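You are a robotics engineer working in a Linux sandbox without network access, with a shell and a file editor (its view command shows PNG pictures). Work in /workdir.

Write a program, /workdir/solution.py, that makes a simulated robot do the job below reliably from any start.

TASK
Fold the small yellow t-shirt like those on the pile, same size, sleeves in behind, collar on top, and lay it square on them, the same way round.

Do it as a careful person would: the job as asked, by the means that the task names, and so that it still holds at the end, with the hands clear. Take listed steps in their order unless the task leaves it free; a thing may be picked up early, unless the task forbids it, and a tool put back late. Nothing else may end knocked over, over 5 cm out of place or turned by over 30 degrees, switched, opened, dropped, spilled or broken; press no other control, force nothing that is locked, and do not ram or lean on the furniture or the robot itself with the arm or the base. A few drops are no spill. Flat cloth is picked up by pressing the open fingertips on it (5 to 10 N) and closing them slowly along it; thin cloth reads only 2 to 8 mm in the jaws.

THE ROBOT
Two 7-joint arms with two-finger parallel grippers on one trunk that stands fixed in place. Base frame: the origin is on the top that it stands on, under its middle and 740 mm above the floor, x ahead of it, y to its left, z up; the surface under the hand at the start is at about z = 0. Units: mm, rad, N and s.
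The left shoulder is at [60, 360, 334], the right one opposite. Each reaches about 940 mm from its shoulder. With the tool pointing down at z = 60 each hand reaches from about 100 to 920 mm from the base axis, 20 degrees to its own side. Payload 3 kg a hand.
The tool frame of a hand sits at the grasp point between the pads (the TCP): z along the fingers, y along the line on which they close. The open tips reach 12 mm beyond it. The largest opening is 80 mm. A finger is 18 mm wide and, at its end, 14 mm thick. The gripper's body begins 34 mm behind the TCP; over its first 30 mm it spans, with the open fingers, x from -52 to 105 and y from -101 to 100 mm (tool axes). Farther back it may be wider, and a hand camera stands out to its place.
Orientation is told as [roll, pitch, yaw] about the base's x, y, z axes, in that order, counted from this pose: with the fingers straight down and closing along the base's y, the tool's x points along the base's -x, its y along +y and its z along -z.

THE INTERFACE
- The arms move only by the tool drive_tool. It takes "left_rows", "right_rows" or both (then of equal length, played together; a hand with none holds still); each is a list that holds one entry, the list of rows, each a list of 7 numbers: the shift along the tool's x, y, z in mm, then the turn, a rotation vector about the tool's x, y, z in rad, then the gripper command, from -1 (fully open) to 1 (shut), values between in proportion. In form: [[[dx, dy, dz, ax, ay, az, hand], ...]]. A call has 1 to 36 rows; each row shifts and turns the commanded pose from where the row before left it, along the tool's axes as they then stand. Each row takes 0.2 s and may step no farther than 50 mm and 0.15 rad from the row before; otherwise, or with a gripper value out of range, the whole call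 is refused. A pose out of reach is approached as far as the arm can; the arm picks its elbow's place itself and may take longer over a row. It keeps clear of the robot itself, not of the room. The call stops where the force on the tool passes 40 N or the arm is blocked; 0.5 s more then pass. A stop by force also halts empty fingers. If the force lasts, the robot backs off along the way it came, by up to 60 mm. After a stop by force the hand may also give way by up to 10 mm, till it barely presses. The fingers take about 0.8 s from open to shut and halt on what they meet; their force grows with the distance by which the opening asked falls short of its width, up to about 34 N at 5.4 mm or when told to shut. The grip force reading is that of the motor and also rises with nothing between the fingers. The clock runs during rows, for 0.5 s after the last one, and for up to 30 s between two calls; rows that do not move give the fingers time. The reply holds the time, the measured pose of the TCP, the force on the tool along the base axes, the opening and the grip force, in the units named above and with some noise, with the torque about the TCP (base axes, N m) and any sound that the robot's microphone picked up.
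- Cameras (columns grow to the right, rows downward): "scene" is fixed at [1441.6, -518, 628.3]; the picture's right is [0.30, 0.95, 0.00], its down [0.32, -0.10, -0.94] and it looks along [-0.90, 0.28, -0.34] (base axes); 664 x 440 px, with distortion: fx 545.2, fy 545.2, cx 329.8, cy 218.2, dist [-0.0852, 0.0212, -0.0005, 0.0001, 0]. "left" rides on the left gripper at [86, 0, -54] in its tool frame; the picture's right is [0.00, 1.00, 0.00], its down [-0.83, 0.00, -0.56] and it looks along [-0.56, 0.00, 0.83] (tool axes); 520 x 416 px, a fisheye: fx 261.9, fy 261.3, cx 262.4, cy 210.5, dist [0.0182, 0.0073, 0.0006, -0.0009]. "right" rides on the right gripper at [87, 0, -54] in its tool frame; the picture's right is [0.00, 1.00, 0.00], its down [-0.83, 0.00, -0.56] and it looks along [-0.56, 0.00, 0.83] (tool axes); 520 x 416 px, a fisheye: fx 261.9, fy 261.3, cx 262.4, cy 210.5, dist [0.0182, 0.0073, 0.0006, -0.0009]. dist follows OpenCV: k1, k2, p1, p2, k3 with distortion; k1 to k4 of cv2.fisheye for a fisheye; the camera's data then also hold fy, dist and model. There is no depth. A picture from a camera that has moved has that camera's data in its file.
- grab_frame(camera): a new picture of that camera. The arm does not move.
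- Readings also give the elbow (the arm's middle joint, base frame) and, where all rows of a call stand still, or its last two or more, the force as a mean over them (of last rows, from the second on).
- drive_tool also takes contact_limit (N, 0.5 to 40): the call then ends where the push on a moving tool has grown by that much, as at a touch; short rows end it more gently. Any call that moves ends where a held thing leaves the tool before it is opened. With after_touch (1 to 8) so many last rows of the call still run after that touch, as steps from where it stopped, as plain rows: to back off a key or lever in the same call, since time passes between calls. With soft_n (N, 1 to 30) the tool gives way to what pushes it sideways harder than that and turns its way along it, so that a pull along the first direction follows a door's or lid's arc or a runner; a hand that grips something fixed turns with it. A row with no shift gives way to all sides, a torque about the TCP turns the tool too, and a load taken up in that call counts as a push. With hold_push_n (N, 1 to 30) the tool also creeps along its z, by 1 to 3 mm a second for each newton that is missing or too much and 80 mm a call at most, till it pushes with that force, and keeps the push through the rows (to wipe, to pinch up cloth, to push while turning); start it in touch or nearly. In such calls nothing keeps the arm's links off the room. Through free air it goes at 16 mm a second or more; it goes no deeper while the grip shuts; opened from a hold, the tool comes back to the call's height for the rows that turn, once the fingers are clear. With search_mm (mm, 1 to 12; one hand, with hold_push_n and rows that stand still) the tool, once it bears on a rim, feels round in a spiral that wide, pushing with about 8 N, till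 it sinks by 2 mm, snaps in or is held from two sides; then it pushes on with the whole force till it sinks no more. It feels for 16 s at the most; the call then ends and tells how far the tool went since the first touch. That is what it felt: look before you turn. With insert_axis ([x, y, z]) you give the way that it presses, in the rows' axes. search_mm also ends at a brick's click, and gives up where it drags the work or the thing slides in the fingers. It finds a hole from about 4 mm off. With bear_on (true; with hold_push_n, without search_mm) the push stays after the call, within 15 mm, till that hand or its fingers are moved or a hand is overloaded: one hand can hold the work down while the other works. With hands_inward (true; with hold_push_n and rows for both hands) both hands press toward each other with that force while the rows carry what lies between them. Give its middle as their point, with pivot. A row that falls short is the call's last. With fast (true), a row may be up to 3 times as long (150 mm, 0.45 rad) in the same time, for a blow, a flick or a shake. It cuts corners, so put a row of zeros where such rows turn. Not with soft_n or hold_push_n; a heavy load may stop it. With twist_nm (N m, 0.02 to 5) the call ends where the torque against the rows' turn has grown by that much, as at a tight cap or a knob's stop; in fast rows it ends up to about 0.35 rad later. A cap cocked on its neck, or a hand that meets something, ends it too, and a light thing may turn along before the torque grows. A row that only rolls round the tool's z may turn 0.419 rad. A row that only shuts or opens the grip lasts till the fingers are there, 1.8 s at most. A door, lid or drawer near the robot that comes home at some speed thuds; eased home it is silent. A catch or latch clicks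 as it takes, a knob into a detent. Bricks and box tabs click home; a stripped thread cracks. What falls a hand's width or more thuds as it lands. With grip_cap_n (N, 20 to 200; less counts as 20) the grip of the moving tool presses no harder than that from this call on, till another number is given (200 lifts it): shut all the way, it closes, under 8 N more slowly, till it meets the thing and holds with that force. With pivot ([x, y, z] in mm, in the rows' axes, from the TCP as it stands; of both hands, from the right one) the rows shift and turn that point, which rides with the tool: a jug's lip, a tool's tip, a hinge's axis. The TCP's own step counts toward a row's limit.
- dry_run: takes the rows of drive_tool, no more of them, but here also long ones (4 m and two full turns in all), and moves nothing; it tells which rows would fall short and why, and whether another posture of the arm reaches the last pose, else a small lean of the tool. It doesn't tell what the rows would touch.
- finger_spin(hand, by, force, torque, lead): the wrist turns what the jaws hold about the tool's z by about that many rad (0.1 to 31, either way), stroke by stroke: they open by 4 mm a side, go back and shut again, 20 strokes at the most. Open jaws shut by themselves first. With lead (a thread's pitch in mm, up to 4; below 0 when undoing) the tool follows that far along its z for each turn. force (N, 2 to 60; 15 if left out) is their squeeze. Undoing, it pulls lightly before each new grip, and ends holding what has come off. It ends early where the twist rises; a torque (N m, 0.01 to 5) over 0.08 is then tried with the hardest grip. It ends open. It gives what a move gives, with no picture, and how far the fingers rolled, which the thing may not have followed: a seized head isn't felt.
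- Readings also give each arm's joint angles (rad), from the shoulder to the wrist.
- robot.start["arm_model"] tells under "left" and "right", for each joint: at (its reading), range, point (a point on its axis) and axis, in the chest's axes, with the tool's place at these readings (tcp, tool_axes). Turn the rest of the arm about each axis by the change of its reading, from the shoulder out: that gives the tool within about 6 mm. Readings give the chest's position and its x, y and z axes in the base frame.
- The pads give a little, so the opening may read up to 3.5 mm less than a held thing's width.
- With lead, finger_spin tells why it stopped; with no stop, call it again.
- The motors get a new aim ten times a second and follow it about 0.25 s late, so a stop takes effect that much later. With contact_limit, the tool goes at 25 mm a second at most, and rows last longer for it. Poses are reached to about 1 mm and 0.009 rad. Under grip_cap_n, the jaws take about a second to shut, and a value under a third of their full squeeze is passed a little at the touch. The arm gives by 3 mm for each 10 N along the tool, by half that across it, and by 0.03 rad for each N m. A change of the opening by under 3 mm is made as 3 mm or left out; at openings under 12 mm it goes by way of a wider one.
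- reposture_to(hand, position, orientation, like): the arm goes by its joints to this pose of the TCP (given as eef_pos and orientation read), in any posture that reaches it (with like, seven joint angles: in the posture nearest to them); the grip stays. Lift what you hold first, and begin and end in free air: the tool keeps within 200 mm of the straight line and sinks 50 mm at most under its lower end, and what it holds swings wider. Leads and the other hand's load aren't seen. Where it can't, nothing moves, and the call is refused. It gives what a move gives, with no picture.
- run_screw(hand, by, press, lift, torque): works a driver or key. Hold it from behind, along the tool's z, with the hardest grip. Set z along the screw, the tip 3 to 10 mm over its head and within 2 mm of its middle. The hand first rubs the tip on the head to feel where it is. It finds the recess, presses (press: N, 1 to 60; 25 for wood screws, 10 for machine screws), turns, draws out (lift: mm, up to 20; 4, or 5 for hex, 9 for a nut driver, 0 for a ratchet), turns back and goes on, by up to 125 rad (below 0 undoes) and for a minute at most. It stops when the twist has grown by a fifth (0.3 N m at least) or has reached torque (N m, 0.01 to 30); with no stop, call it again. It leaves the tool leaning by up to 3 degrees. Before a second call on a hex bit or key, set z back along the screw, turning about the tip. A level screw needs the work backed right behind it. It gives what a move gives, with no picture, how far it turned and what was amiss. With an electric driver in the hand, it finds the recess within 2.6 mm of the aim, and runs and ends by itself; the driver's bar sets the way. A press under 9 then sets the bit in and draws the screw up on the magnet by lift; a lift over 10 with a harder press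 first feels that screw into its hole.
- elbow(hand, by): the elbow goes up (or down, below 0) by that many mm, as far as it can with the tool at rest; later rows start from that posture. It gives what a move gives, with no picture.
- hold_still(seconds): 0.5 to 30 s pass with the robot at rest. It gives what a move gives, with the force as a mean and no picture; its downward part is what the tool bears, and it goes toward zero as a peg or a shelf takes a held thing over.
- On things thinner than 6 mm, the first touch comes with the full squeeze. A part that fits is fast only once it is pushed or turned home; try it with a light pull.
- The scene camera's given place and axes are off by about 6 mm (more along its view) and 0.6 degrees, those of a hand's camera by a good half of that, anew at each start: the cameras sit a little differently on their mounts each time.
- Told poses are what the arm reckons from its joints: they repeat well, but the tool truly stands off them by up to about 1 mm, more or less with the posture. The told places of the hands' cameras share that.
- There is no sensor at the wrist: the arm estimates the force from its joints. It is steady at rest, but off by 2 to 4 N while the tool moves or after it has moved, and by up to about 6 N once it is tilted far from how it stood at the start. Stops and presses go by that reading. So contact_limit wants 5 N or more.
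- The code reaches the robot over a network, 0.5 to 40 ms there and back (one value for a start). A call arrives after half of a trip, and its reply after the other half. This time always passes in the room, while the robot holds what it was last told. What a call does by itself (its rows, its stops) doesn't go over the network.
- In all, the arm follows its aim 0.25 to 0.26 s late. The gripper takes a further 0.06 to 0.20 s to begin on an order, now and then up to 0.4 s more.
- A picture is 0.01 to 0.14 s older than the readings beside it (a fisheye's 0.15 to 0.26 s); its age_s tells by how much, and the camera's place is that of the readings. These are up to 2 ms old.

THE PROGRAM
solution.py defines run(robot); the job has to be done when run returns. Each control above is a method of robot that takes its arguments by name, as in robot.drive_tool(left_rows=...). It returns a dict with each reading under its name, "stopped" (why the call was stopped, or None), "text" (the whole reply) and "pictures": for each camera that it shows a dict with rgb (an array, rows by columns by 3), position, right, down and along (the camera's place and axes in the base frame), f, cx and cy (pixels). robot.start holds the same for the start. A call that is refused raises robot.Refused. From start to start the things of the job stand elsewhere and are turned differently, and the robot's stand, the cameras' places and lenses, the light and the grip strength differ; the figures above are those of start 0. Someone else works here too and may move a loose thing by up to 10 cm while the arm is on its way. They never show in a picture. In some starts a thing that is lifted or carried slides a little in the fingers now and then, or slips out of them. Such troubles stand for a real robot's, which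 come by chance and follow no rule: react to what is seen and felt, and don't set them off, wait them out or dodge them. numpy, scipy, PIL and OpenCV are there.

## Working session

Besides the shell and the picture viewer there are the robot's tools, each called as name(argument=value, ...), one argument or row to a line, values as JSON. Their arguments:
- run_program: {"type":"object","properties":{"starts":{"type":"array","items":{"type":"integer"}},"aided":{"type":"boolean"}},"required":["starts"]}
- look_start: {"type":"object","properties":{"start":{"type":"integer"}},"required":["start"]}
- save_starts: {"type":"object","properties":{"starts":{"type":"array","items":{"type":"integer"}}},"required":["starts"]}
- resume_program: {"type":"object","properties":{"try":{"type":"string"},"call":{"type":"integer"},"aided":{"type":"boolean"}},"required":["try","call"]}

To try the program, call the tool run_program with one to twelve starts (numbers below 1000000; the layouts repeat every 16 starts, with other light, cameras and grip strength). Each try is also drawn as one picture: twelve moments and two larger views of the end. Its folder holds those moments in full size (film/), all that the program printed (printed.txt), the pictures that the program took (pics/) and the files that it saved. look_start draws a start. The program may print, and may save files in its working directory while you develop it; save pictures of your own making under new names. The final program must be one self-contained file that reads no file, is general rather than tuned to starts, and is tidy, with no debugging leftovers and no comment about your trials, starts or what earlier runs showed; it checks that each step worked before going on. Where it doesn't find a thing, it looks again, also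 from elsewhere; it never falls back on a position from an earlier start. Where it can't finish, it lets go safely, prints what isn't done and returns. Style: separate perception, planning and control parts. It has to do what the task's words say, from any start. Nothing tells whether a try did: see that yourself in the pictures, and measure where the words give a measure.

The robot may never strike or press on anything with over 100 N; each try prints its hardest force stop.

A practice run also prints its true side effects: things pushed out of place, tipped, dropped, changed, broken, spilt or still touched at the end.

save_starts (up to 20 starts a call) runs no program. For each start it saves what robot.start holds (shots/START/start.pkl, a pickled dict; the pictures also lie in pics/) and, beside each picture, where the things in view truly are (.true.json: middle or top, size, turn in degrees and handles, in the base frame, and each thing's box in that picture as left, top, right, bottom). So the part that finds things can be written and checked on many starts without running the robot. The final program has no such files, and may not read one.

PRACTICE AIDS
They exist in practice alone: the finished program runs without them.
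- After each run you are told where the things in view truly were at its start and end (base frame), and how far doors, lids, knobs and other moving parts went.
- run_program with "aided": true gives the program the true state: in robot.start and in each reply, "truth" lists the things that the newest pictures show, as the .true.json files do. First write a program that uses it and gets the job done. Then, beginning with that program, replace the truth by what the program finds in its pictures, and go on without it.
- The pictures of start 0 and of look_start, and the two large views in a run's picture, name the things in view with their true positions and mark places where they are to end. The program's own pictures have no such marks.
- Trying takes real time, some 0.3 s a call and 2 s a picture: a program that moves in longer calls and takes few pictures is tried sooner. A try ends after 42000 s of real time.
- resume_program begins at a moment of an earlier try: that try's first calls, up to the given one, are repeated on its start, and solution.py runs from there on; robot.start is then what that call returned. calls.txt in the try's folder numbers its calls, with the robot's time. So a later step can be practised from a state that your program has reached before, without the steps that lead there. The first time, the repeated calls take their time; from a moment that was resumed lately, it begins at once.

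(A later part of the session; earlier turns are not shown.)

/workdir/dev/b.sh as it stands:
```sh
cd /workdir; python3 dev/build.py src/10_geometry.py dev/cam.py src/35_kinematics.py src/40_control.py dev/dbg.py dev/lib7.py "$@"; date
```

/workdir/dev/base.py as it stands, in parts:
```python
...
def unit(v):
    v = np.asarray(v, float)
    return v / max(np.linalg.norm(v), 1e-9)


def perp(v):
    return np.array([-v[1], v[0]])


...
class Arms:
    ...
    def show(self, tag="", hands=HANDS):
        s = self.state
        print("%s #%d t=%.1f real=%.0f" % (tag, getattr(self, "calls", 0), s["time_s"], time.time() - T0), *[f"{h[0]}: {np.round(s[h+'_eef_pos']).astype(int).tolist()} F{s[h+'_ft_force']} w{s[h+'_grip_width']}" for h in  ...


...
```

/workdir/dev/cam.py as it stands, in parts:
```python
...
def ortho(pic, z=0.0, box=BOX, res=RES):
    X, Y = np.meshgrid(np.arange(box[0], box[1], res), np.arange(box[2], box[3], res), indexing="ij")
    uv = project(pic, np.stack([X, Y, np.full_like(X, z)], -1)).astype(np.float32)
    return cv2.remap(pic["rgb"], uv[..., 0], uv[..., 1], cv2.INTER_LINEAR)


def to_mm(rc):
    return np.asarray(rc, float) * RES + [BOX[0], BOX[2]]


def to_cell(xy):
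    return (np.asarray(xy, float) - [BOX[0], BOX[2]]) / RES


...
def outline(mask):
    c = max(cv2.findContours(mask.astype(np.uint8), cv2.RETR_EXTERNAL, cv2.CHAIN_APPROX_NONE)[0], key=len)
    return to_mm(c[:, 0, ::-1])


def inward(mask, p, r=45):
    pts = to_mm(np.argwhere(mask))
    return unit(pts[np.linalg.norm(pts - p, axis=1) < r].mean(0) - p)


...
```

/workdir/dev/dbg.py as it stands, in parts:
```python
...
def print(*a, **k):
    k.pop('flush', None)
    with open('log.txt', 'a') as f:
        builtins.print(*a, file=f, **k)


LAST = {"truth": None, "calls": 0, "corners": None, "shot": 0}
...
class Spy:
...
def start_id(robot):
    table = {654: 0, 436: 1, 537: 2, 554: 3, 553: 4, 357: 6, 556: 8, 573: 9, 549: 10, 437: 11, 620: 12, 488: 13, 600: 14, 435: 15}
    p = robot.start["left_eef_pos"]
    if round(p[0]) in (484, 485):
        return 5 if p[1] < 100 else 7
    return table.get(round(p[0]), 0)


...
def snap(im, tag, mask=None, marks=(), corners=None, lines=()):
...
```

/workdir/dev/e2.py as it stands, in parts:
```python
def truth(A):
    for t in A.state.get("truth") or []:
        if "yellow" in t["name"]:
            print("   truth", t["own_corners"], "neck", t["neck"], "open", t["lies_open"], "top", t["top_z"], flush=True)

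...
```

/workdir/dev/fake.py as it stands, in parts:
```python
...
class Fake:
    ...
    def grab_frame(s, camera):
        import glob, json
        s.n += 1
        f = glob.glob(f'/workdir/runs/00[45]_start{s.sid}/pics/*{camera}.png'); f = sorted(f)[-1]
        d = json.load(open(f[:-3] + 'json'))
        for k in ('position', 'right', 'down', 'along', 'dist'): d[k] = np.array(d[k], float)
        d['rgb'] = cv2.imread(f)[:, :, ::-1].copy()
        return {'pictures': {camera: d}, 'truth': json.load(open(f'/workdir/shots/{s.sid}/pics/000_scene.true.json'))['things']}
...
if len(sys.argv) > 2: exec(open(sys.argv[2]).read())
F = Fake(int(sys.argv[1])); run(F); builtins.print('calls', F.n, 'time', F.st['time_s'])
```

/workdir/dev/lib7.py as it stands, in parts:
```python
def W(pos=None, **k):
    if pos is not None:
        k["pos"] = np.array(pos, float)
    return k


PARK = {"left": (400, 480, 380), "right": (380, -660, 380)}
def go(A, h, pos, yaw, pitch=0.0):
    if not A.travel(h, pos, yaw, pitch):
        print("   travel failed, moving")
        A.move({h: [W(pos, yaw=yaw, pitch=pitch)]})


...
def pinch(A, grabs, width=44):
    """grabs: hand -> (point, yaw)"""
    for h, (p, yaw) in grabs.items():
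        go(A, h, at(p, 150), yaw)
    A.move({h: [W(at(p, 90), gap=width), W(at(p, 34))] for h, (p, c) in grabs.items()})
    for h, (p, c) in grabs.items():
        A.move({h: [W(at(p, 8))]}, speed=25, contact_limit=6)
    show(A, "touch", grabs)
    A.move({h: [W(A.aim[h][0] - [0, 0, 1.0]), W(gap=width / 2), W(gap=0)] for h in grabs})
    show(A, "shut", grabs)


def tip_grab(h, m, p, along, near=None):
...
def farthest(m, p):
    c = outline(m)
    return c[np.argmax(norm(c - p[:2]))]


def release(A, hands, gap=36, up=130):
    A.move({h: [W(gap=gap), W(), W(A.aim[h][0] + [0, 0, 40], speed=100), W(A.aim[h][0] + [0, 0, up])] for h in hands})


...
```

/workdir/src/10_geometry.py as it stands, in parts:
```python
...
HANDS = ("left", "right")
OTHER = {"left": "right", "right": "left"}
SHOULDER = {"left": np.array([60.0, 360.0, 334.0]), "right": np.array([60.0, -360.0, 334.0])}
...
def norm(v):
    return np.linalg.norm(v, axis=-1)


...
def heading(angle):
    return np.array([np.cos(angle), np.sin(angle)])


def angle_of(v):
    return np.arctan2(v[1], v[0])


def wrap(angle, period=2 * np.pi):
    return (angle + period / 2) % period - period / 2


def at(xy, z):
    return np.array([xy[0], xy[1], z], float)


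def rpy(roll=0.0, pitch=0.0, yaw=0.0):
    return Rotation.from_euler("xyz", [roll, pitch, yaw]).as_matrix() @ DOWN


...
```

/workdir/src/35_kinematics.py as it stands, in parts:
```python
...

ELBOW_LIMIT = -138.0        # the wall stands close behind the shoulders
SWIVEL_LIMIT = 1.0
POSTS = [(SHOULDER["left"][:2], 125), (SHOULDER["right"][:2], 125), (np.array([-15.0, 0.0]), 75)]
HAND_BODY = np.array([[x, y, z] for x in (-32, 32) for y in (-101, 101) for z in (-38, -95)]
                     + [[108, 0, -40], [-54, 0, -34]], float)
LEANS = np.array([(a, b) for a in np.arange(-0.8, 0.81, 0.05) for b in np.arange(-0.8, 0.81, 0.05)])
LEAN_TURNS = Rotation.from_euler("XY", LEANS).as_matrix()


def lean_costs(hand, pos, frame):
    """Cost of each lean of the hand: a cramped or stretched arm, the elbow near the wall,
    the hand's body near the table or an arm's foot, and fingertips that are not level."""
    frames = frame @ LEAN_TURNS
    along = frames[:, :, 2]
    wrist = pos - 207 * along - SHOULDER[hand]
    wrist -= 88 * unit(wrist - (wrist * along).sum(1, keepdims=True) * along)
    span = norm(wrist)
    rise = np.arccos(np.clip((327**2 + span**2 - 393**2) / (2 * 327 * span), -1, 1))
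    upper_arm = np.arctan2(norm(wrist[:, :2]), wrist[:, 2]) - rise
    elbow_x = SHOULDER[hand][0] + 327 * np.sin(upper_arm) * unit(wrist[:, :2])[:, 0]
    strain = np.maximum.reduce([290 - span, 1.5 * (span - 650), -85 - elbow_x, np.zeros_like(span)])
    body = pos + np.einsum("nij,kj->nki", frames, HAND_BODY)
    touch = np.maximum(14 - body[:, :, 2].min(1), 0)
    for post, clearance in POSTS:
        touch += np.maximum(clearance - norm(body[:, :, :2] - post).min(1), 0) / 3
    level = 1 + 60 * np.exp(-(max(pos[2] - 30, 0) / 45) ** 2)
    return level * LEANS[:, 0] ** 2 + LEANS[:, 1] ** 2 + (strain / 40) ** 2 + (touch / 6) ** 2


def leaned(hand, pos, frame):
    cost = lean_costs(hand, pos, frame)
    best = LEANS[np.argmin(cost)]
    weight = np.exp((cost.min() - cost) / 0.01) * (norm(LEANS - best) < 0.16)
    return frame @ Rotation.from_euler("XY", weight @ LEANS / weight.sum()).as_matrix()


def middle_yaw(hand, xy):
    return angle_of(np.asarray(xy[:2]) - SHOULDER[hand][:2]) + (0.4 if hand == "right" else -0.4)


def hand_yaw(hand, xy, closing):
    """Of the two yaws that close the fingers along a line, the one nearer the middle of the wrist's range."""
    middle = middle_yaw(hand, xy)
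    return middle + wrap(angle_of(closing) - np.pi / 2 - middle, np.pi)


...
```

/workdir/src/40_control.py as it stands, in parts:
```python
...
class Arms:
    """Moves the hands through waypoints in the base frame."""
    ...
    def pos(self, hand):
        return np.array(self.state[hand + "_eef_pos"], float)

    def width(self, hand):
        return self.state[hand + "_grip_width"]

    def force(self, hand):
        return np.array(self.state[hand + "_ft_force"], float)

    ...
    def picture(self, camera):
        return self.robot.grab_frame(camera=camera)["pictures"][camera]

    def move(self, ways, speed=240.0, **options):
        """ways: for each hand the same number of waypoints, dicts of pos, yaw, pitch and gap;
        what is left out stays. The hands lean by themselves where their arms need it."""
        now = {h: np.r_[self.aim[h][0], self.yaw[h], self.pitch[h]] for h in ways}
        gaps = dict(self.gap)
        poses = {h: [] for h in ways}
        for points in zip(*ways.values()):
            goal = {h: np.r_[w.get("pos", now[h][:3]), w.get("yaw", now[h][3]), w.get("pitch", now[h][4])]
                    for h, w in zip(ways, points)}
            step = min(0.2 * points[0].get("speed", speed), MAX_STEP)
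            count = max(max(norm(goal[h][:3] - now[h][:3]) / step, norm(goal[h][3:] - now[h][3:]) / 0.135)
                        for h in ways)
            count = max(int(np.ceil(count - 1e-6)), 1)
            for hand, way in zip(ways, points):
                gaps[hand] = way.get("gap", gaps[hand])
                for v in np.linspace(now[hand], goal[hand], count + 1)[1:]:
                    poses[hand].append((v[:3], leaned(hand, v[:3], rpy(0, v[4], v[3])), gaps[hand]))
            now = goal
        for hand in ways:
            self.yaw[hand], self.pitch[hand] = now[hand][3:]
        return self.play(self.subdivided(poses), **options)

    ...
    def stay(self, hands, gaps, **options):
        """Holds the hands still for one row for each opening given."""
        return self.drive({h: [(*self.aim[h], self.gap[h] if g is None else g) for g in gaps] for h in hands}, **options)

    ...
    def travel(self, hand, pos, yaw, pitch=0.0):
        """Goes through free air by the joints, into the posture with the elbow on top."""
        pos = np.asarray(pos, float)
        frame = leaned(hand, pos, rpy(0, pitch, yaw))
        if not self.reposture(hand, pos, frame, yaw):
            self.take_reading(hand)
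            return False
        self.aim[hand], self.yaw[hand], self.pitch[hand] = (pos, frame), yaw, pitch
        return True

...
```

View /workdir/tmp/a.png

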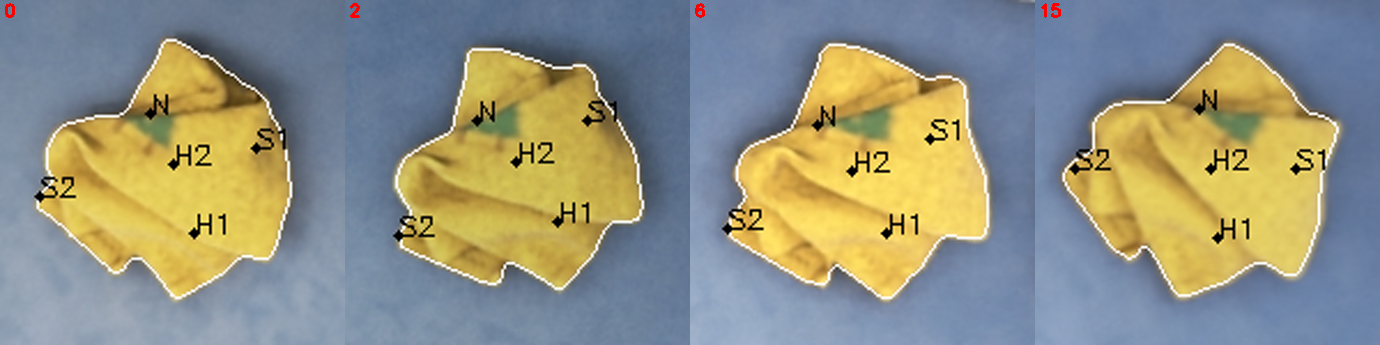

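```bash
cd /workdir; python3 - <<'EOF'
s=open('src/35_kinematics.py').read()
i=s.index('ELBOW_LIMIT'); j=s.index('def middle_yaw')
s=s[:i]+'''ELBOW_LIMIT = -138.0        # the wall stands close behind the shoulders
SWIVEL_LIMIT = 1.0
MAST = np.array([-15.0, 0.0])
HAND_BODY = np.array([[x, y, z] for x in (-32, 32) for y in (-101, 101) for z in (-38, -95)]
                     + [[108, 0, -40], [-54, 0, -34]], float)
HAND_BALLS = np.array([[0, -72, -68], [0, 0, -68], [0, 72, -68], [85, 0, -60], [0, 0, -140], [0, 0, -225]], float)
BALL_RADII = np.array([34, 45, 34, 24, 48, 50, 58, 60, 60, 70], float)
LEANS = np.array([(a, b) for a in np.arange(-1.2, 1.21, 0.1) for b in np.arange(-1.2, 1.21, 0.1)])
LEAN_TURNS = Rotation.from_euler("XY", LEANS).as_matrix()


def arm_balls(hand, pos, frames):
    """Balls that cover hand, wrist, forearm and elbow for each tool frame, and the span from shoulder to wrist."""
    along = frames[:, :, 2]
    wrist = pos - 207 * along - SHOULDER[hand]
    wrist -= 88 * unit(wrist - (wrist * along).sum(1, keepdims=True) * along)
    span = norm(wrist)
    rise = np.arccos(np.clip((327**2 + span**2 - 393**2) / (2 * 327 * span), -1, 1))
    slope = np.arctan2(norm(wrist[:, :2]), wrist[:, 2]) - rise
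    elbow = 327 * np.column_stack([np.sin(slope)[:, None] * unit(wrist[:, :2]), np.cos(slope)])
    forearm = np.stack([wrist + (elbow - wrist) * share for share in (0, 0.3, 0.6, 1)], 1) + SHOULDER[hand]
    return np.concatenate([pos + np.einsum("nij,kj->nki", frames, HAND_BALLS), forearm], 1), span


def lean_costs(hand, pos, frame, other=None):
    """Cost of each lean of the hand: a cramped or stretched arm, the elbow near the wall, the hand near
    the table, a trunk or the other arm, and fingertips that are not level."""
    frames = frame @ LEAN_TURNS
    balls, span = arm_balls(hand, pos, frames)
    strain = np.maximum.reduce([290 - span, 1.5 * (span - 650), -85 - balls[:, -1, 0], np.zeros_like(span)])
    body = pos + np.einsum("nij,kj->nki", frames, HAND_BODY)
    touch = np.maximum(14 - body[:, :, 2].min(1), 0)
    for post, radius in ((SHOULDER["left"][:2], 125), (SHOULDER["right"][:2], 125), (MAST, 75)):
        touch += np.maximum(radius + BALL_RADII[:6] - 20 - norm(balls[:, :6, :2] - post), 0).max(1) / 3
    if other is not None:
        theirs = arm_balls(OTHER[hand], other[0], other[1][None])[0][0]
        if norm(balls[len(balls) // 2, :, None] - theirs).min() < 450:
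            gaps = norm(balls[:, :, None] - theirs) - BALL_RADII[:, None] - BALL_RADII
            touch += np.maximum(np.minimum(50, norm(pos - other[0]) - 105) - gaps.min((1, 2)), 0) / 4
    level = 1 + 60 * np.exp(-(max(pos[2] - 30, 0) / 45) ** 2)
    return level * LEANS[:, 0] ** 2 + LEANS[:, 1] ** 2 + (strain / 40) ** 2 + (touch / 6) ** 2


def leaned(hand, pos, frame, other=None):
    cost = lean_costs(hand, pos, frame, other)
    best = LEANS[np.argmin(cost)]
    weight = np.exp((cost.min() - cost) / 0.02) * (norm(LEANS - best) < 0.25)
    return frame @ Rotation.from_euler("XY", weight @ LEANS / weight.sum()).as_matrix()


'''+s[j:]
open('src/35_kinematics.py','w').write(s)
s=open('src/40_control.py').read()
old=s[s.index('            for hand, way in zip(ways, points):\n'):s.index('            now = goal')]
new='''            gaps.update({h: w["gap"] for h, w in zip(ways, points) if "gap" in w})
            for share in np.arange(1, count + 1) / count:
                between = {h: now[h] + (goal[h] - now[h]) * share for h in ways}
                latest.update({h: (v[:3], latest[h][1]) for h, v in between.items()})
                for hand, v in between.items():
                    latest[hand] = (v[:3], leaned(hand, v[:3], rpy(0, v[4], v[3]), latest[OTHER[hand]]))
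                    poses[hand].append((*latest[hand], gaps[hand]))
'''
s=s.replace(old,new).replace('        gaps = dict(self.gap)\n','        gaps, latest = dict(self.gap), dict(self.aim)\n')
s=s.replace('frame = leaned(hand, pos, rpy(0, pitch, yaw))','frame = leaned(hand, pos, rpy(0, pitch, yaw), self.aim[OTHER[hand]])')
open('src/40_control.py','w').write(s)
s=open('dev/fake.py').read()
i=s.index("        f = glob.glob"); j=s.index("        d = json.load")
s=s[:i]+"        f = f'/workdir/shots/{s.sid}/pics/000_scene.png'\n"+s[j:]
open('dev/fake.py','w').write(s)
s=open('dev/lib7.py').read()
i=s.index('    A.move({h: [W(A.aim[h][0] - [0, 0, 1.0])'); j=s.index('    show(A, "shut"')
s=s[:i]+'''    if LAST.get("quick"):
        A.move({h: [W(A.aim[h][0] - [0, 0, 1.0 + 0.06 * k], gap=max(width * (1 - k / 7), 0)) for k in range(11)] for h in grabs})
        for k in range(3):
            if max(A.width(h) for h in grabs) > 9:
                A.stay(grabs, [0])
    else:
        A.move({h: [W(A.aim[h][0] - [0, 0, 1.0]), W(gap=width / 2), W(gap=0)] for h in grabs})
'''+s[j:]
s=s.replace('    show(A, "touch", grabs)\n','')
open('dev/lib7.py','w').write(s)
EOF
cat > dev/e12.py <<'EOF'


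def near_tip(m, p):
    c = outline(m)
    return c[np.argmin(norm(c - p[:2]))]


def lay_side(A, edge, yh, fold, tag):
    """left: hem corner, right: sleeve"""
    pl, pr = A.pos("left"), A.pos("right")
    D = 285
    A.move({"left": [W(at(pl, max(pl[2], 60)) + [0, 0, 30]), W((430, yh, 440), yaw=-1.57)],
            "right": [W(at(pr, 90)), W((430, yh - D, 495), yaw=1.57)]})
    f = lambda: A.force("right")[1] - A.force("left")[1]
    f0 = f(); fs = []
    while D < 305 and f() - f0 < 5:
        D += 10
        A.move({"right": [W((430, yh - D, 495))]}); fs.append(round(f() - f0, 1))
    show(A, "side f0=%.1f %s" % (f0, fs)); truth(A, "scene")
    x0 = edge - 25 - 200 + (0 if edge > 480 else 10)
    xo = edge + 60
    L = lambda x, z: W((x, yh, z)); R = lambda x, z: W((x, yh - D, z))
    A.move({"left": [L(xo, 420), L(xo, 300), L(x0 - 122, 65)], "right": [R(xo, 475), R(xo, 360), R(x0 - 112, 180)]}, speed=190)
    im = ortho(A.picture("left"), 4); snap(im, tag + "turn", None, corners=truth())
    if fold:
        A.move({"left": [L(x0 - 100, 58), L(x0 - 75, 48), L(x0 - 48, 26)], "right": [R(x0 - 95, 110), R(x0 - 45, 78), R(x0 + 10, 28)]}, speed=120)
    else:
        A.move({"left": [L(x0 - 110, 40)], "right": [R(x0 - 95, 110)]}, speed=150)
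    A.move({h: [W(gap=36), W(), W(A.aim[h][0] + [10, 0, 40], speed=100), W(at(A.aim[h][0] + [90, 0, 0], 200))] for h in HANDS})


def far_grips(T, k):
    """grips of the side with hem corner k"""
    H, S, N = T[k, :2], T[3 - k, :2], T[4, :2]
    top = unit(N - S)
    u = unit(S - H); u = heading(angle_of(u) - 0.26); v = perp(u)
    return H + 15 * u - 14 * v, S + 38 * top - 17 * perp(top) * np.sign(perp(top) @ u), u, v


def overview(A, y, tag):
    go(A, "left", PARK["left"], 0)
    return view(A, "right", y, tag, x=370)


def run(robot):
    sid = start_id(robot)
    pile = [t for t in robot.start["truth"] if "white" in t["name"]]
    A = Arms(Spy(robot))
    var = [8, 15, 0, 2, 12, 4].index(sid)
    LAST["quick"] = var % 2 == 0
    PILE = {0: (284, 188, 60), 2: (343, 318, 113), 4: (291, 416, 117), 8: (258, 98, 123), 12: (304, 263, 90), 15: (238, 542, 98)}[sid]
    edge = 460 if sid in (6, 15) else 497
    y0 = 150 if sid in (6, 15) else 0
    yh = 150 if sid in (6, 15) else -165
    m = overview(A, 0, "start")
    c = outline(m)
    p0 = farthest(m, to_mm(np.argwhere(m)).mean(0))
    print("p0", p0, norm(LAST["T"][3, :2] - p0))
    p0 = near_tip(m, LAST["T"][3])
    pinch(A, {"right": tip_grab("right", m, p0, 1)})
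    p = A.pos("right")
    A.move({"right": [W(at(p, 110)), W((360, min(p[1], y0 + 60), 330), yaw=A.yaw["right"] / 2), W((360, y0 - 80, 600), yaw=0), W(), W((360, y0 - 540, 170))]})
    m = view(A, "left", y0 - 120, "trail")
    p1 = farthest(m, A.pos("right"))
    print("p1", p1, norm(LAST["T"][:, :2] - p1).round())
    p1 = near_tip(m, LAST["T"][1])
    pinch(A, {"left": tip_grab("left", m, p1, var // 2 % 2)})
    D, x = 440, edge - 10
    A.move({"left": [W(at(A.pos("left"), 150)), W((x, y0 - 90, 430), yaw=-1.57 if var // 2 % 2 == 0 else 0), W(), W((x, y0 - 90, 350)), W((220, y0 - 90, 110))],
            "right": [W(), W((x, y0 - 90 - D, 430)), W(), W((x, y0 - 90 - D, 350)), W((220, y0 - 90 - D, 110))]}, speed=200)
    show(A, "diag")
    release(A, ["right"], 50, 80)
    m = view(A, "right", y0 - 330, "diag", x=420)
    apex = near_tip(m, LAST["T"][2])
    pinch(A, {"right": (apex + 16 * inward(m, apex), 1.57)})
    lay_side(A, edge, yh, False, "s1")
    m = overview(A, yh - 200, "side1")
    for n in range(3):
        T = LAST["T"]
        k = int(np.argmax(T[:2, 0]))
        gh, gs, u, v = far_grips(T, k)
        pinch(A, {"right": (gs, 1.57), "left": (gh, -1.57)})
        lay_side(A, edge, yh, k == 0, "s%d" % (n + 2))
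        m = overview(A, yh - 200, "side%d" % (n + 2))
        T = LAST["T"]
        if k == 0 and abs(norm(T[1] - T[2]) - 314) < 25 and norm(T[1] - T[4]) > 405:
            break
    gh, gs, u, v = far_grips(T, 1)
    P = (to_mm(np.argwhere(m)) - T[4, :2]) @ np.array([v, u]).T
    near = np.percentile(P[np.abs(P[:, 1] + 200) < 60, 0], 0.3)
    line = T[4, :2] + (near + 189) * v
    print("near", near, "u", u)
    pinch(A, {"right": (gs, 1.57), "left": (gh, -1.57)})
    ways = {}
    for h, g in (("left", gh), ("right", gs)):
        r = (g - line) @ v
        ways[h] = [W(at(g + v * r * (np.cos(t) - 1), 16 + 12 * t / np.pi + 0.85 * r * np.sin(t))) for t in np.linspace(0, np.pi, 7)[1:]]
    A.move(ways, speed=130)
    A.move({h: [W(gap=36), W(), W(A.aim[h][0] + [0, 0, 40], speed=100), W(at(A.aim[h][0] + [60, 0, 0], 200))] for h in HANDS})
    m = overview(A, yh - 200, "foldB")
    P = to_mm(np.argwhere(m)); mid = P.mean(0)
    u = np.linalg.svd(P - mid, full_matrices=False)[2][0]; u = u * -np.sign(u[1])
    s = (P - mid) @ u
    lo, hi = np.percentile(s, 0.5), np.percentile(s, 99.9)
    print("strip", hi - lo, np.ptp((P - mid) @ perp(u)))
    g = mid + (lo + 12) * u
    line = hi - 226
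    r = line - lo - 12
    pinch(A, {"right": (g, hand_yaw("right", g, u))})
    A.move({"right": [W(at(g + u * r * (1 - np.cos(t)), 16 + 22 * t / np.pi + 0.7 * r * np.sin(t))) for t in np.linspace(0, np.pi, 7)[1:]]}, speed=150)
    truth(A, "scene")
    release(A, ["right"])
    m = overview(A, yh - 260, "foldL")
    P = to_mm(np.argwhere(m)); mid = P.mean(0); s = (P - mid) @ u
    g = mid + (np.percentile(s, 0.5) + 12) * u
    go(A, "right", PARK["right"], 0)
    yaw = -np.pi + wrap(angle_of(u) + np.pi / 2)
    pinch(A, {"left": (g, yaw)}, width=56)
    l = heading(np.radians(PILE[2] - 90)); c = np.array(PILE[:2], float)
    A.move({"left": [W(at(g - 30 * u, 120)), W(at(g - 60 * u + [60, 0], 330))]}, speed=160)
    A.picture("left"); truth(A, "scene")
    A.move({"left": [W(at(c, 330), yaw=-1.57 + angle_of(l))]})
    A.picture("left"); truth(A, "scene")
    A.move({"left": [W(at(c - 120 * l, 310)), W(at(c - 120 * l, 265)), W(at(c + 20 * l, 125)), W(at(c + 100 * l, 68))]}, speed=120)
    show(A, "laid")
    release(A, ["left"])
    m = view(A, "left", c[1], "end", x=400)
    A.picture("scene")
EOF
cat > tmp/patch.py <<'EOF'
_n = [0]
def poly(P):
    m = np.zeros((340, 850), np.uint8); cv2.fillPoly(m, [np.array([to_cell(p[:2])[::-1] for p in P]).astype(np.int32)], 1); return m > 0
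def view(A, h, y, tag, x=380, z=420):
    go(A, h, (x, y, z), 0, 0.3)
    sid = int(sys.argv[1]); y0 = 150 if sid == 15 else 0; yh = 165 if sid == 15 else -150; x0 = 245 if sid == 15 else 272
    A.picture(h); T = truth(say=False)
    flat = np.array([[x0 - 155, yh, 2], [x0 + 155, yh, 2], [x0 + 237, yh - 303, 2], [x0 - 237, yh - 303, 2], [x0, yh - 400, 2]], float)
    if tag == 'start': P = LAST['truth'][0]['corners']
    elif tag == 'trail': P = [(360, y0 - 180), (300, y0 - 500), (450, y0 - 500)]; T[1] = at(P[0], 2)
    elif tag == 'diag': P = [(220, y0 - 90), (450, y0 - 220), (220, y0 - 530)]; T[2] = at(P[1], 2)
    elif tag == 'side1': T = flat[[1, 0, 3, 2, 4]]; P = flat[[0, 1, 2, 4, 3]]
    elif tag.startswith('side'): T = flat; P = [(x0 - 94, yh), (x0 + 155, yh), flat[2], flat[4], (x0 - 94, yh - 390)]
    elif tag == 'foldB': P = [(x0 - 94, yh), (x0 + 94, yh), (x0 + 94, yh - 410), (x0 - 94, yh - 410)]
    else: P = [(x0 - 94, yh - 190), (x0 + 94, yh - 190), (x0 + 94, yh - 410), (x0 - 94, yh - 410)]
    LAST['T'] = T; builtins.print('--', tag)
    return poly(P)
EOF
sed -i 's/F = Fake(int(sys.argv\[1\]));/F = Fake(int(sys.argv[1])); F.start["truth"] = [];/' dev/fake.py
bash dev/b.sh dev/e12.py; for s in 8 15 4 12; do echo == $s; ( time python3 dev/fake.py $s /workdir/tmp/patch.py ) 2>&1 | grep -v "^$\|user\|sys" | tr '\n' '|' | sed 's/|call/\ncall/g' | tail -22; echo; done
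```

```text
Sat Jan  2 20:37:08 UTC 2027
== 8
-- start|-- trail|-- diag
call 20 drive [220. -90. 110.] [ 434. -223.   34.] ['clear 37 Lhand-Rwrist']
call 21 drive [220. -90. 110.] [ 434. -223.   15.] ['clear 29 Lhand-Rwrist']
call 22 drive [220. -90. 110.] [ 434. -223.   13.] ['clear 28 Lhand-Rwrist']
call 23 drive [ 430. -165.  440.] [ 430. -450.  495.] ['clear 39 Lhand-Rwrist']|-- side1|-- side2|-- foldB|-- foldL
call 73 reposture [ 272. -352.  150.] [ 380. -660.  380.] ['clear 21 Lwrist-Rshoulder']
call 74 drive [ 272. -352.   34.] [ 380. -660.  380.] ['clear 15 Lwrist-Rshoulder']
call 75 drive [ 272. -352.   15.] [ 380. -660.  380.] ['clear 25 Lpole']
call 76 drive [ 272. -352.   13.] [ 380. -660.  380.] ['clear 25 Lpole']
call 77 drive [ 332. -292.  330.] [ 380. -660.  380.] ['clear 34 Lwrist-Rshoulder']|-- end
calls 87 time 174.5|real	0m5.598s|
== 15
-- start|-- trail|-- diag
call 22 reposture [220.  60. 110.] [434. -73. 150.] ['clear 30 Llink7-Rwrist']
call 23 drive [220.  60. 110.] [434. -73.  34.] ['clear 31 Llink7-Rwrist']
call 26 drive [430. 150. 440.] [ 430. -135.  495.] ['clear 36 Lwrist-Rwrist']
call 30 drive [123. 150.  65.] [ 133. -155.  180.] ['clear 36 Llink7-Rlink7']
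call 32 drive [135. 150.  40.] [ 150. -155.  110.] ['clear 29 Llink7-Rwrist']
call 33 drive [225. 150. 200.] [ 240. -155.  200.] ['clear 29 Llink7-Rwrist']|-- side1
call 47 drive [123. 150.  65.] [ 133. -155.  180.] ['clear 36 Llink7-Rlink7']
call 49 drive [197. 150.  26.] [ 255. -155.   28.] ['clear 20 Llink7-Rwrist']
call 50 drive [287. 150. 200.] [ 345. -155.  200.] ['clear 36 Llink7-Rlink7']|-- side2
call 60 drive [290. 150.  28.] [ 238. -137.   28.] ['clear 34 Llink7-Rlink7']
call 61 drive [350. 150. 200.] [ 298. -137.  200.] ['clear 36 Llink7-Rlink7']|-- foldB|-- foldL|-- end
calls 92 time 166.4|real	0m4.227s|
== 4
-- start|-- trail|-- diag
call 22 drive [220. -90. 110.] [ 434. -223.   34.] ['clear 37 Lhand-Rwrist']
call 23 drive [220. -90. 110.] [ 434. -223.   15.] ['clear 29 Lhand-Rwrist']
call 24 drive [220. -90. 110.] [ 434. -223.   14.] ['clear 28 Lhand-Rwrist']
call 25 drive [ 430. -165.  440.] [ 430. -450.  495.] ['clear 39 Lhand-Rwrist']|-- side1|-- side2|-- foldB|-- foldL
call 75 reposture [ 272. -352.  150.] [ 380. -660.  380.] ['clear 21 Lwrist-Rshoulder']
call 76 drive [ 272. -352.   34.] [ 380. -660.  380.] ['clear 15 Lwrist-Rshoulder']
call 77 drive [ 272. -352.   15.] [ 380. -660.  380.] ['clear 25 Lpole']
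call 78 drive [ 272. -352.   14.] [ 380. -660.  380.] ['clear 25 Lpole']
call 79 drive [ 332. -292.  330.] [ 380. -660.  380.] ['clear 34 Lwrist-Rshoulder']
call 87 drive [380. 461.  68.] [ 380. -660.  380.] ['clear 37 Lown']|-- end
calls 91 time 171.1|real	0m4.329s|
== 12
-- start|-- trail|-- diag
call 22 drive [220. -90. 110.] [ 434. -223.   34.] ['clear 37 Lhand-Rwrist']
call 23 drive [220. -90. 110.] [ 434. -223.   15.] ['clear 29 Lhand-Rwrist']
call 24 drive [220. -90. 110.] [ 434. -223.   13.] ['clear 28 Lhand-Rwrist']
call 25 drive [ 430. -165.  440.] [ 430. -450.  495.] ['clear 39 Lhand-Rwrist']|-- side1|-- side2|-- foldB|-- foldL
call 75 reposture [ 272. -352.  150.] [ 380. -660.  380.] ['clear 21 Lwrist-Rshoulder']
call 76 drive [ 272. -352.   34.] [ 380. -660.  380.] ['clear 15 Lwrist-Rshoulder']
call 77 drive [ 272. -352.   15.] [ 380. -660.  380.] ['clear 25 Lpole']
call 78 drive [ 272. -352.   13.] [ 380. -660.  380.] ['clear 25 Lpole']
call 79 drive [ 332. -292.  330.] [ 380. -660.  380.] ['clear 34 Lwrist-Rshoulder']|-- end
calls 89 time 177.5|real	0m4.616s|
```

```bash
cd /workdir && ls && cat dev/e12.py && cat dev/lib7.py
```

```text
dev
pics
runs
shots
solution.py
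src
start0
tmp


def near_tip(m, p):
    c = outline(m)
    return c[np.argmin(norm(c - p[:2]))]


def lay_side(A, edge, yh, fold, tag):
    """left: hem corner, right: sleeve"""
    pl, pr = A.pos("left"), A.pos("right")
    D = 285
    A.move({"left": [W(at(pl, max(pl[2], 60)) + [0, 0, 30]), W((430, yh, 440), yaw=-1.57)],
            "right": [W(at(pr, 90)), W((430, yh - D, 495), yaw=1.57)]})
    f = lambda: A.force("right")[1] - A.force("left")[1]
    f0 = f(); fs = []
    while D < 305 and f() - f0 < 5:
        D += 10
        A.move({"right": [W((430, yh - D, 495))]}); fs.append(round(f() - f0, 1))
    show(A, "side f0=%.1f %s" % (f0, fs)); truth(A, "scene")
    x0 = edge - 25 - 200 + (0 if edge > 480 else 10)
    xo = edge + 60
    L = lambda x, z: W((x, yh, z)); R = lambda x, z: W((x, yh - D, z))
    A.move({"left": [L(xo, 420), L(xo, 300), L(x0 - 122, 65)], "right": [R(xo, 475), R(xo, 360), R(x0 - 112, 180)]}, speed=190)
    im = ortho(A.picture("left"), 4); snap(im, tag + "turn", None, corners=truth())
    if fold:
        A.move({"left": [L(x0 - 100, 58), L(x0 - 75, 48), L(x0 - 48, 26)], "right": [R(x0 - 95, 110), R(x0 - 45, 78), R(x0 + 10, 28)]}, speed=120)
    else:
        A.move({"left": [L(x0 - 110, 40)], "right": [R(x0 - 95, 110)]}, speed=150)
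    A.move({h: [W(gap=36), W(), W(A.aim[h][0] + [10, 0, 40], speed=100), W(at(A.aim[h][0] + [90, 0, 0], 200))] for h in HANDS})


def far_grips(T, k):
    """grips of the side with hem corner k"""
    H, S, N = T[k, :2], T[3 - k, :2], T[4, :2]
    top = unit(N - S)
    u = unit(S - H); u = heading(angle_of(u) - 0.26); v = perp(u)
    return H + 15 * u - 14 * v, S + 38 * top - 17 * perp(top) * np.sign(perp(top) @ u), u, v


def overview(A, y, tag):
    go(A, "left", PARK["left"], 0)
    return view(A, "right", y, tag, x=370)


def run(robot):
    sid = start_id(robot)
    pile = [t for t in robot.start["truth"] if "white" in t["name"]]
    A = Arms(Spy(robot))
    var = [8, 15, 0, 2, 12, 4].index(sid)
    LAST["quick"] = var % 2 == 0
    PILE = {0: (284, 188, 60), 2: (343, 318, 113), 4: (291, 416, 117), 8: (258, 98, 123), 12: (304, 263, 90), 15: (238, 542, 98)}[sid]
    edge = 460 if sid in (6, 15) else 497
    y0 = 150 if sid in (6, 15) else 0
    yh = 150 if sid in (6, 15) else -165
    m = overview(A, 0, "start")
    c = outline(m)
    p0 = farthest(m, to_mm(np.argwhere(m)).mean(0))
    print("p0", p0, norm(LAST["T"][3, :2] - p0))
    p0 = near_tip(m, LAST["T"][3])
    pinch(A, {"right": tip_grab("right", m, p0, 1)})
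    p = A.pos("right")
    A.move({"right": [W(at(p, 110)), W((360, min(p[1], y0 + 60), 330), yaw=A.yaw["right"] / 2), W((360, y0 - 80, 600), yaw=0), W(), W((360, y0 - 540, 170))]})
    m = view(A, "left", y0 - 120, "trail")
    p1 = farthest(m, A.pos("right"))
    print("p1", p1, norm(LAST["T"][:, :2] - p1).round())
    p1 = near_tip(m, LAST["T"][1])
    pinch(A, {"left": tip_grab("left", m, p1, var // 2 % 2)})
    D, x = 440, edge - 10
    A.move({"left": [W(at(A.pos("left"), 150)), W((x, y0 - 90, 430), yaw=-1.57 if var // 2 % 2 == 0 else 0), W(), W((x, y0 - 90, 350)), W((220, y0 - 90, 110))],
            "right": [W(), W((x, y0 - 90 - D, 430)), W(), W((x, y0 - 90 - D, 350)), W((220, y0 - 90 - D, 110))]}, speed=200)
    show(A, "diag")
    release(A, ["right"], 50, 80)
    m = view(A, "right", y0 - 330, "diag", x=420)
    apex = near_tip(m, LAST["T"][2])
    pinch(A, {"right": (apex + 16 * inward(m, apex), 1.57)})
    lay_side(A, edge, yh, False, "s1")
    m = overview(A, yh - 200, "side1")
    for n in range(3):
        T = LAST["T"]
        k = int(np.argmax(T[:2, 0]))
        gh, gs, u, v = far_grips(T, k)
        pinch(A, {"right": (gs, 1.57), "left": (gh, -1.57)})
        lay_side(A, edge, yh, k == 0, "s%d" % (n + 2))
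        m = overview(A, yh - 200, "side%d" % (n + 2))
        T = LAST["T"]
        if k == 0 and abs(norm(T[1] - T[2]) - 314) < 25 and norm(T[1] - T[4]) > 405:
            break
    gh, gs, u, v = far_grips(T, 1)
    P = (to_mm(np.argwhere(m)) - T[4, :2]) @ np.array([v, u]).T
    near = np.percentile(P[np.abs(P[:, 1] + 200) < 60, 0], 0.3)
    line = T[4, :2] + (near + 189) * v
    print("near", near, "u", u)
    pinch(A, {"right": (gs, 1.57), "left": (gh, -1.57)})
    ways = {}
    for h, g in (("left", gh), ("right", gs)):
        r = (g - line) @ v
        ways[h] = [W(at(g + v * r * (np.cos(t) - 1), 16 + 12 * t / np.pi + 0.85 * r * np.sin(t))) for t in np.linspace(0, np.pi, 7)[1:]]
    A.move(ways, speed=130)
    A.move({h: [W(gap=36), W(), W(A.aim[h][0] + [0, 0, 40], speed=100), W(at(A.aim[h][0] + [60, 0, 0], 200))] for h in HANDS})
    m = overview(A, yh - 200, "foldB")
    P = to_mm(np.argwhere(m)); mid = P.mean(0)
    u = np.linalg.svd(P - mid, full_matrices=False)[2][0]; u = u * -np.sign(u[1])
    s = (P - mid) @ u
    lo, hi = np.percentile(s, 0.5), np.percentile(s, 99.9)
    print("strip", hi - lo, np.ptp((P - mid) @ perp(u)))
    g = mid + (lo + 12) * u
    line = hi - 226
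    r = line - lo - 12
    pinch(A, {"right": (g, hand_yaw("right", g, u))})
    A.move({"right": [W(at(g + u * r * (1 - np.cos(t)), 16 + 22 * t / np.pi + 0.7 * r * np.sin(t))) for t in np.linspace(0, np.pi, 7)[1:]]}, speed=150)
    truth(A, "scene")
    release(A, ["right"])
    m = overview(A, yh - 260, "foldL")
    P = to_mm(np.argwhere(m)); mid = P.mean(0); s = (P - mid) @ u
    g = mid + (np.percentile(s, 0.5) + 12) * u
    go(A, "right", PARK["right"], 0)
    yaw = -np.pi + wrap(angle_of(u) + np.pi / 2)
    pinch(A, {"left": (g, yaw)}, width=56)
    l = heading(np.radians(PILE[2] - 90)); c = np.array(PILE[:2], float)
    A.move({"left": [W(at(g - 30 * u, 120)), W(at(g - 60 * u + [60, 0], 330))]}, speed=160)
    A.picture("left"); truth(A, "scene")
    A.move({"left": [W(at(c, 330), yaw=-1.57 + angle_of(l))]})
    A.picture("left"); truth(A, "scene")
    A.move({"left": [W(at(c - 120 * l, 310)), W(at(c - 120 * l, 265)), W(at(c + 20 * l, 125)), W(at(c + 100 * l, 68))]}, speed=120)
    show(A, "laid")
    release(A, ["left"])
    m = view(A, "left", c[1], "end", x=400)
    A.picture("scene")


def W(pos=None, **k):
    if pos is not None:
        k["pos"] = np.array(pos, float)
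    return k


PARK = {"left": (400, 480, 380), "right": (380, -660, 380)}


def go(A, h, pos, yaw, pitch=0.0):
    if not A.travel(h, pos, yaw, pitch):
        print("   travel failed, moving")
        A.move({h: [W(pos, yaw=yaw, pitch=pitch)]})


def view(A, h, y, tag, x=380, z=420):
    go(A, h, (x, y, z), 0, 0.3)
    A.stay([h], [A.gap[h]])
    im = ortho(A.picture(h), 4)
    m = shirt_mask(im)
    LAST["T"] = truth()
    snap(im, tag, m, corners=LAST["T"])
    return m


def pinch(A, grabs, width=44):
    """grabs: hand -> (point, yaw)"""
    for h, (p, yaw) in grabs.items():
        go(A, h, at(p, 150), yaw)
    A.move({h: [W(at(p, 90), gap=width), W(at(p, 34))] for h, (p, c) in grabs.items()})
    for h, (p, c) in grabs.items():
        A.move({h: [W(at(p, 8))]}, speed=25, contact_limit=6)
    if LAST.get("quick"):
        A.move({h: [W(A.aim[h][0] - [0, 0, 1.0 + 0.06 * k], gap=max(width * (1 - k / 7), 0)) for k in range(11)] for h in grabs})
        for k in range(3):
            if max(A.width(h) for h in grabs) > 9:
                A.stay(grabs, [0])
    else:
        A.move({h: [W(A.aim[h][0] - [0, 0, 1.0]), W(gap=width / 2), W(gap=0)] for h in grabs})
    show(A, "shut", grabs)


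def tip_grab(h, m, p, along, near=None):
    u = inward(m, p)
    q, c = (p + u * 10, u) if along else (p + u * 20, perp(u))
    yaw = hand_yaw(h, q, c)
    if near is not None:
        yaw = near + wrap(yaw - near, np.pi)
    return q, yaw


def farthest(m, p):
    c = outline(m)
    return c[np.argmax(norm(c - p[:2]))]


def release(A, hands, gap=36, up=130):
    A.move({h: [W(gap=gap), W(), W(A.aim[h][0] + [0, 0, 40], speed=100), W(A.aim[h][0] + [0, 0, up])] for h in hands})


def lift_elbow(A, h):
    if abs(A.state[h + "_joint angles"][2]) > 0.3:
        A.state.update(A.robot.elbow(hand=h, by=250))
```

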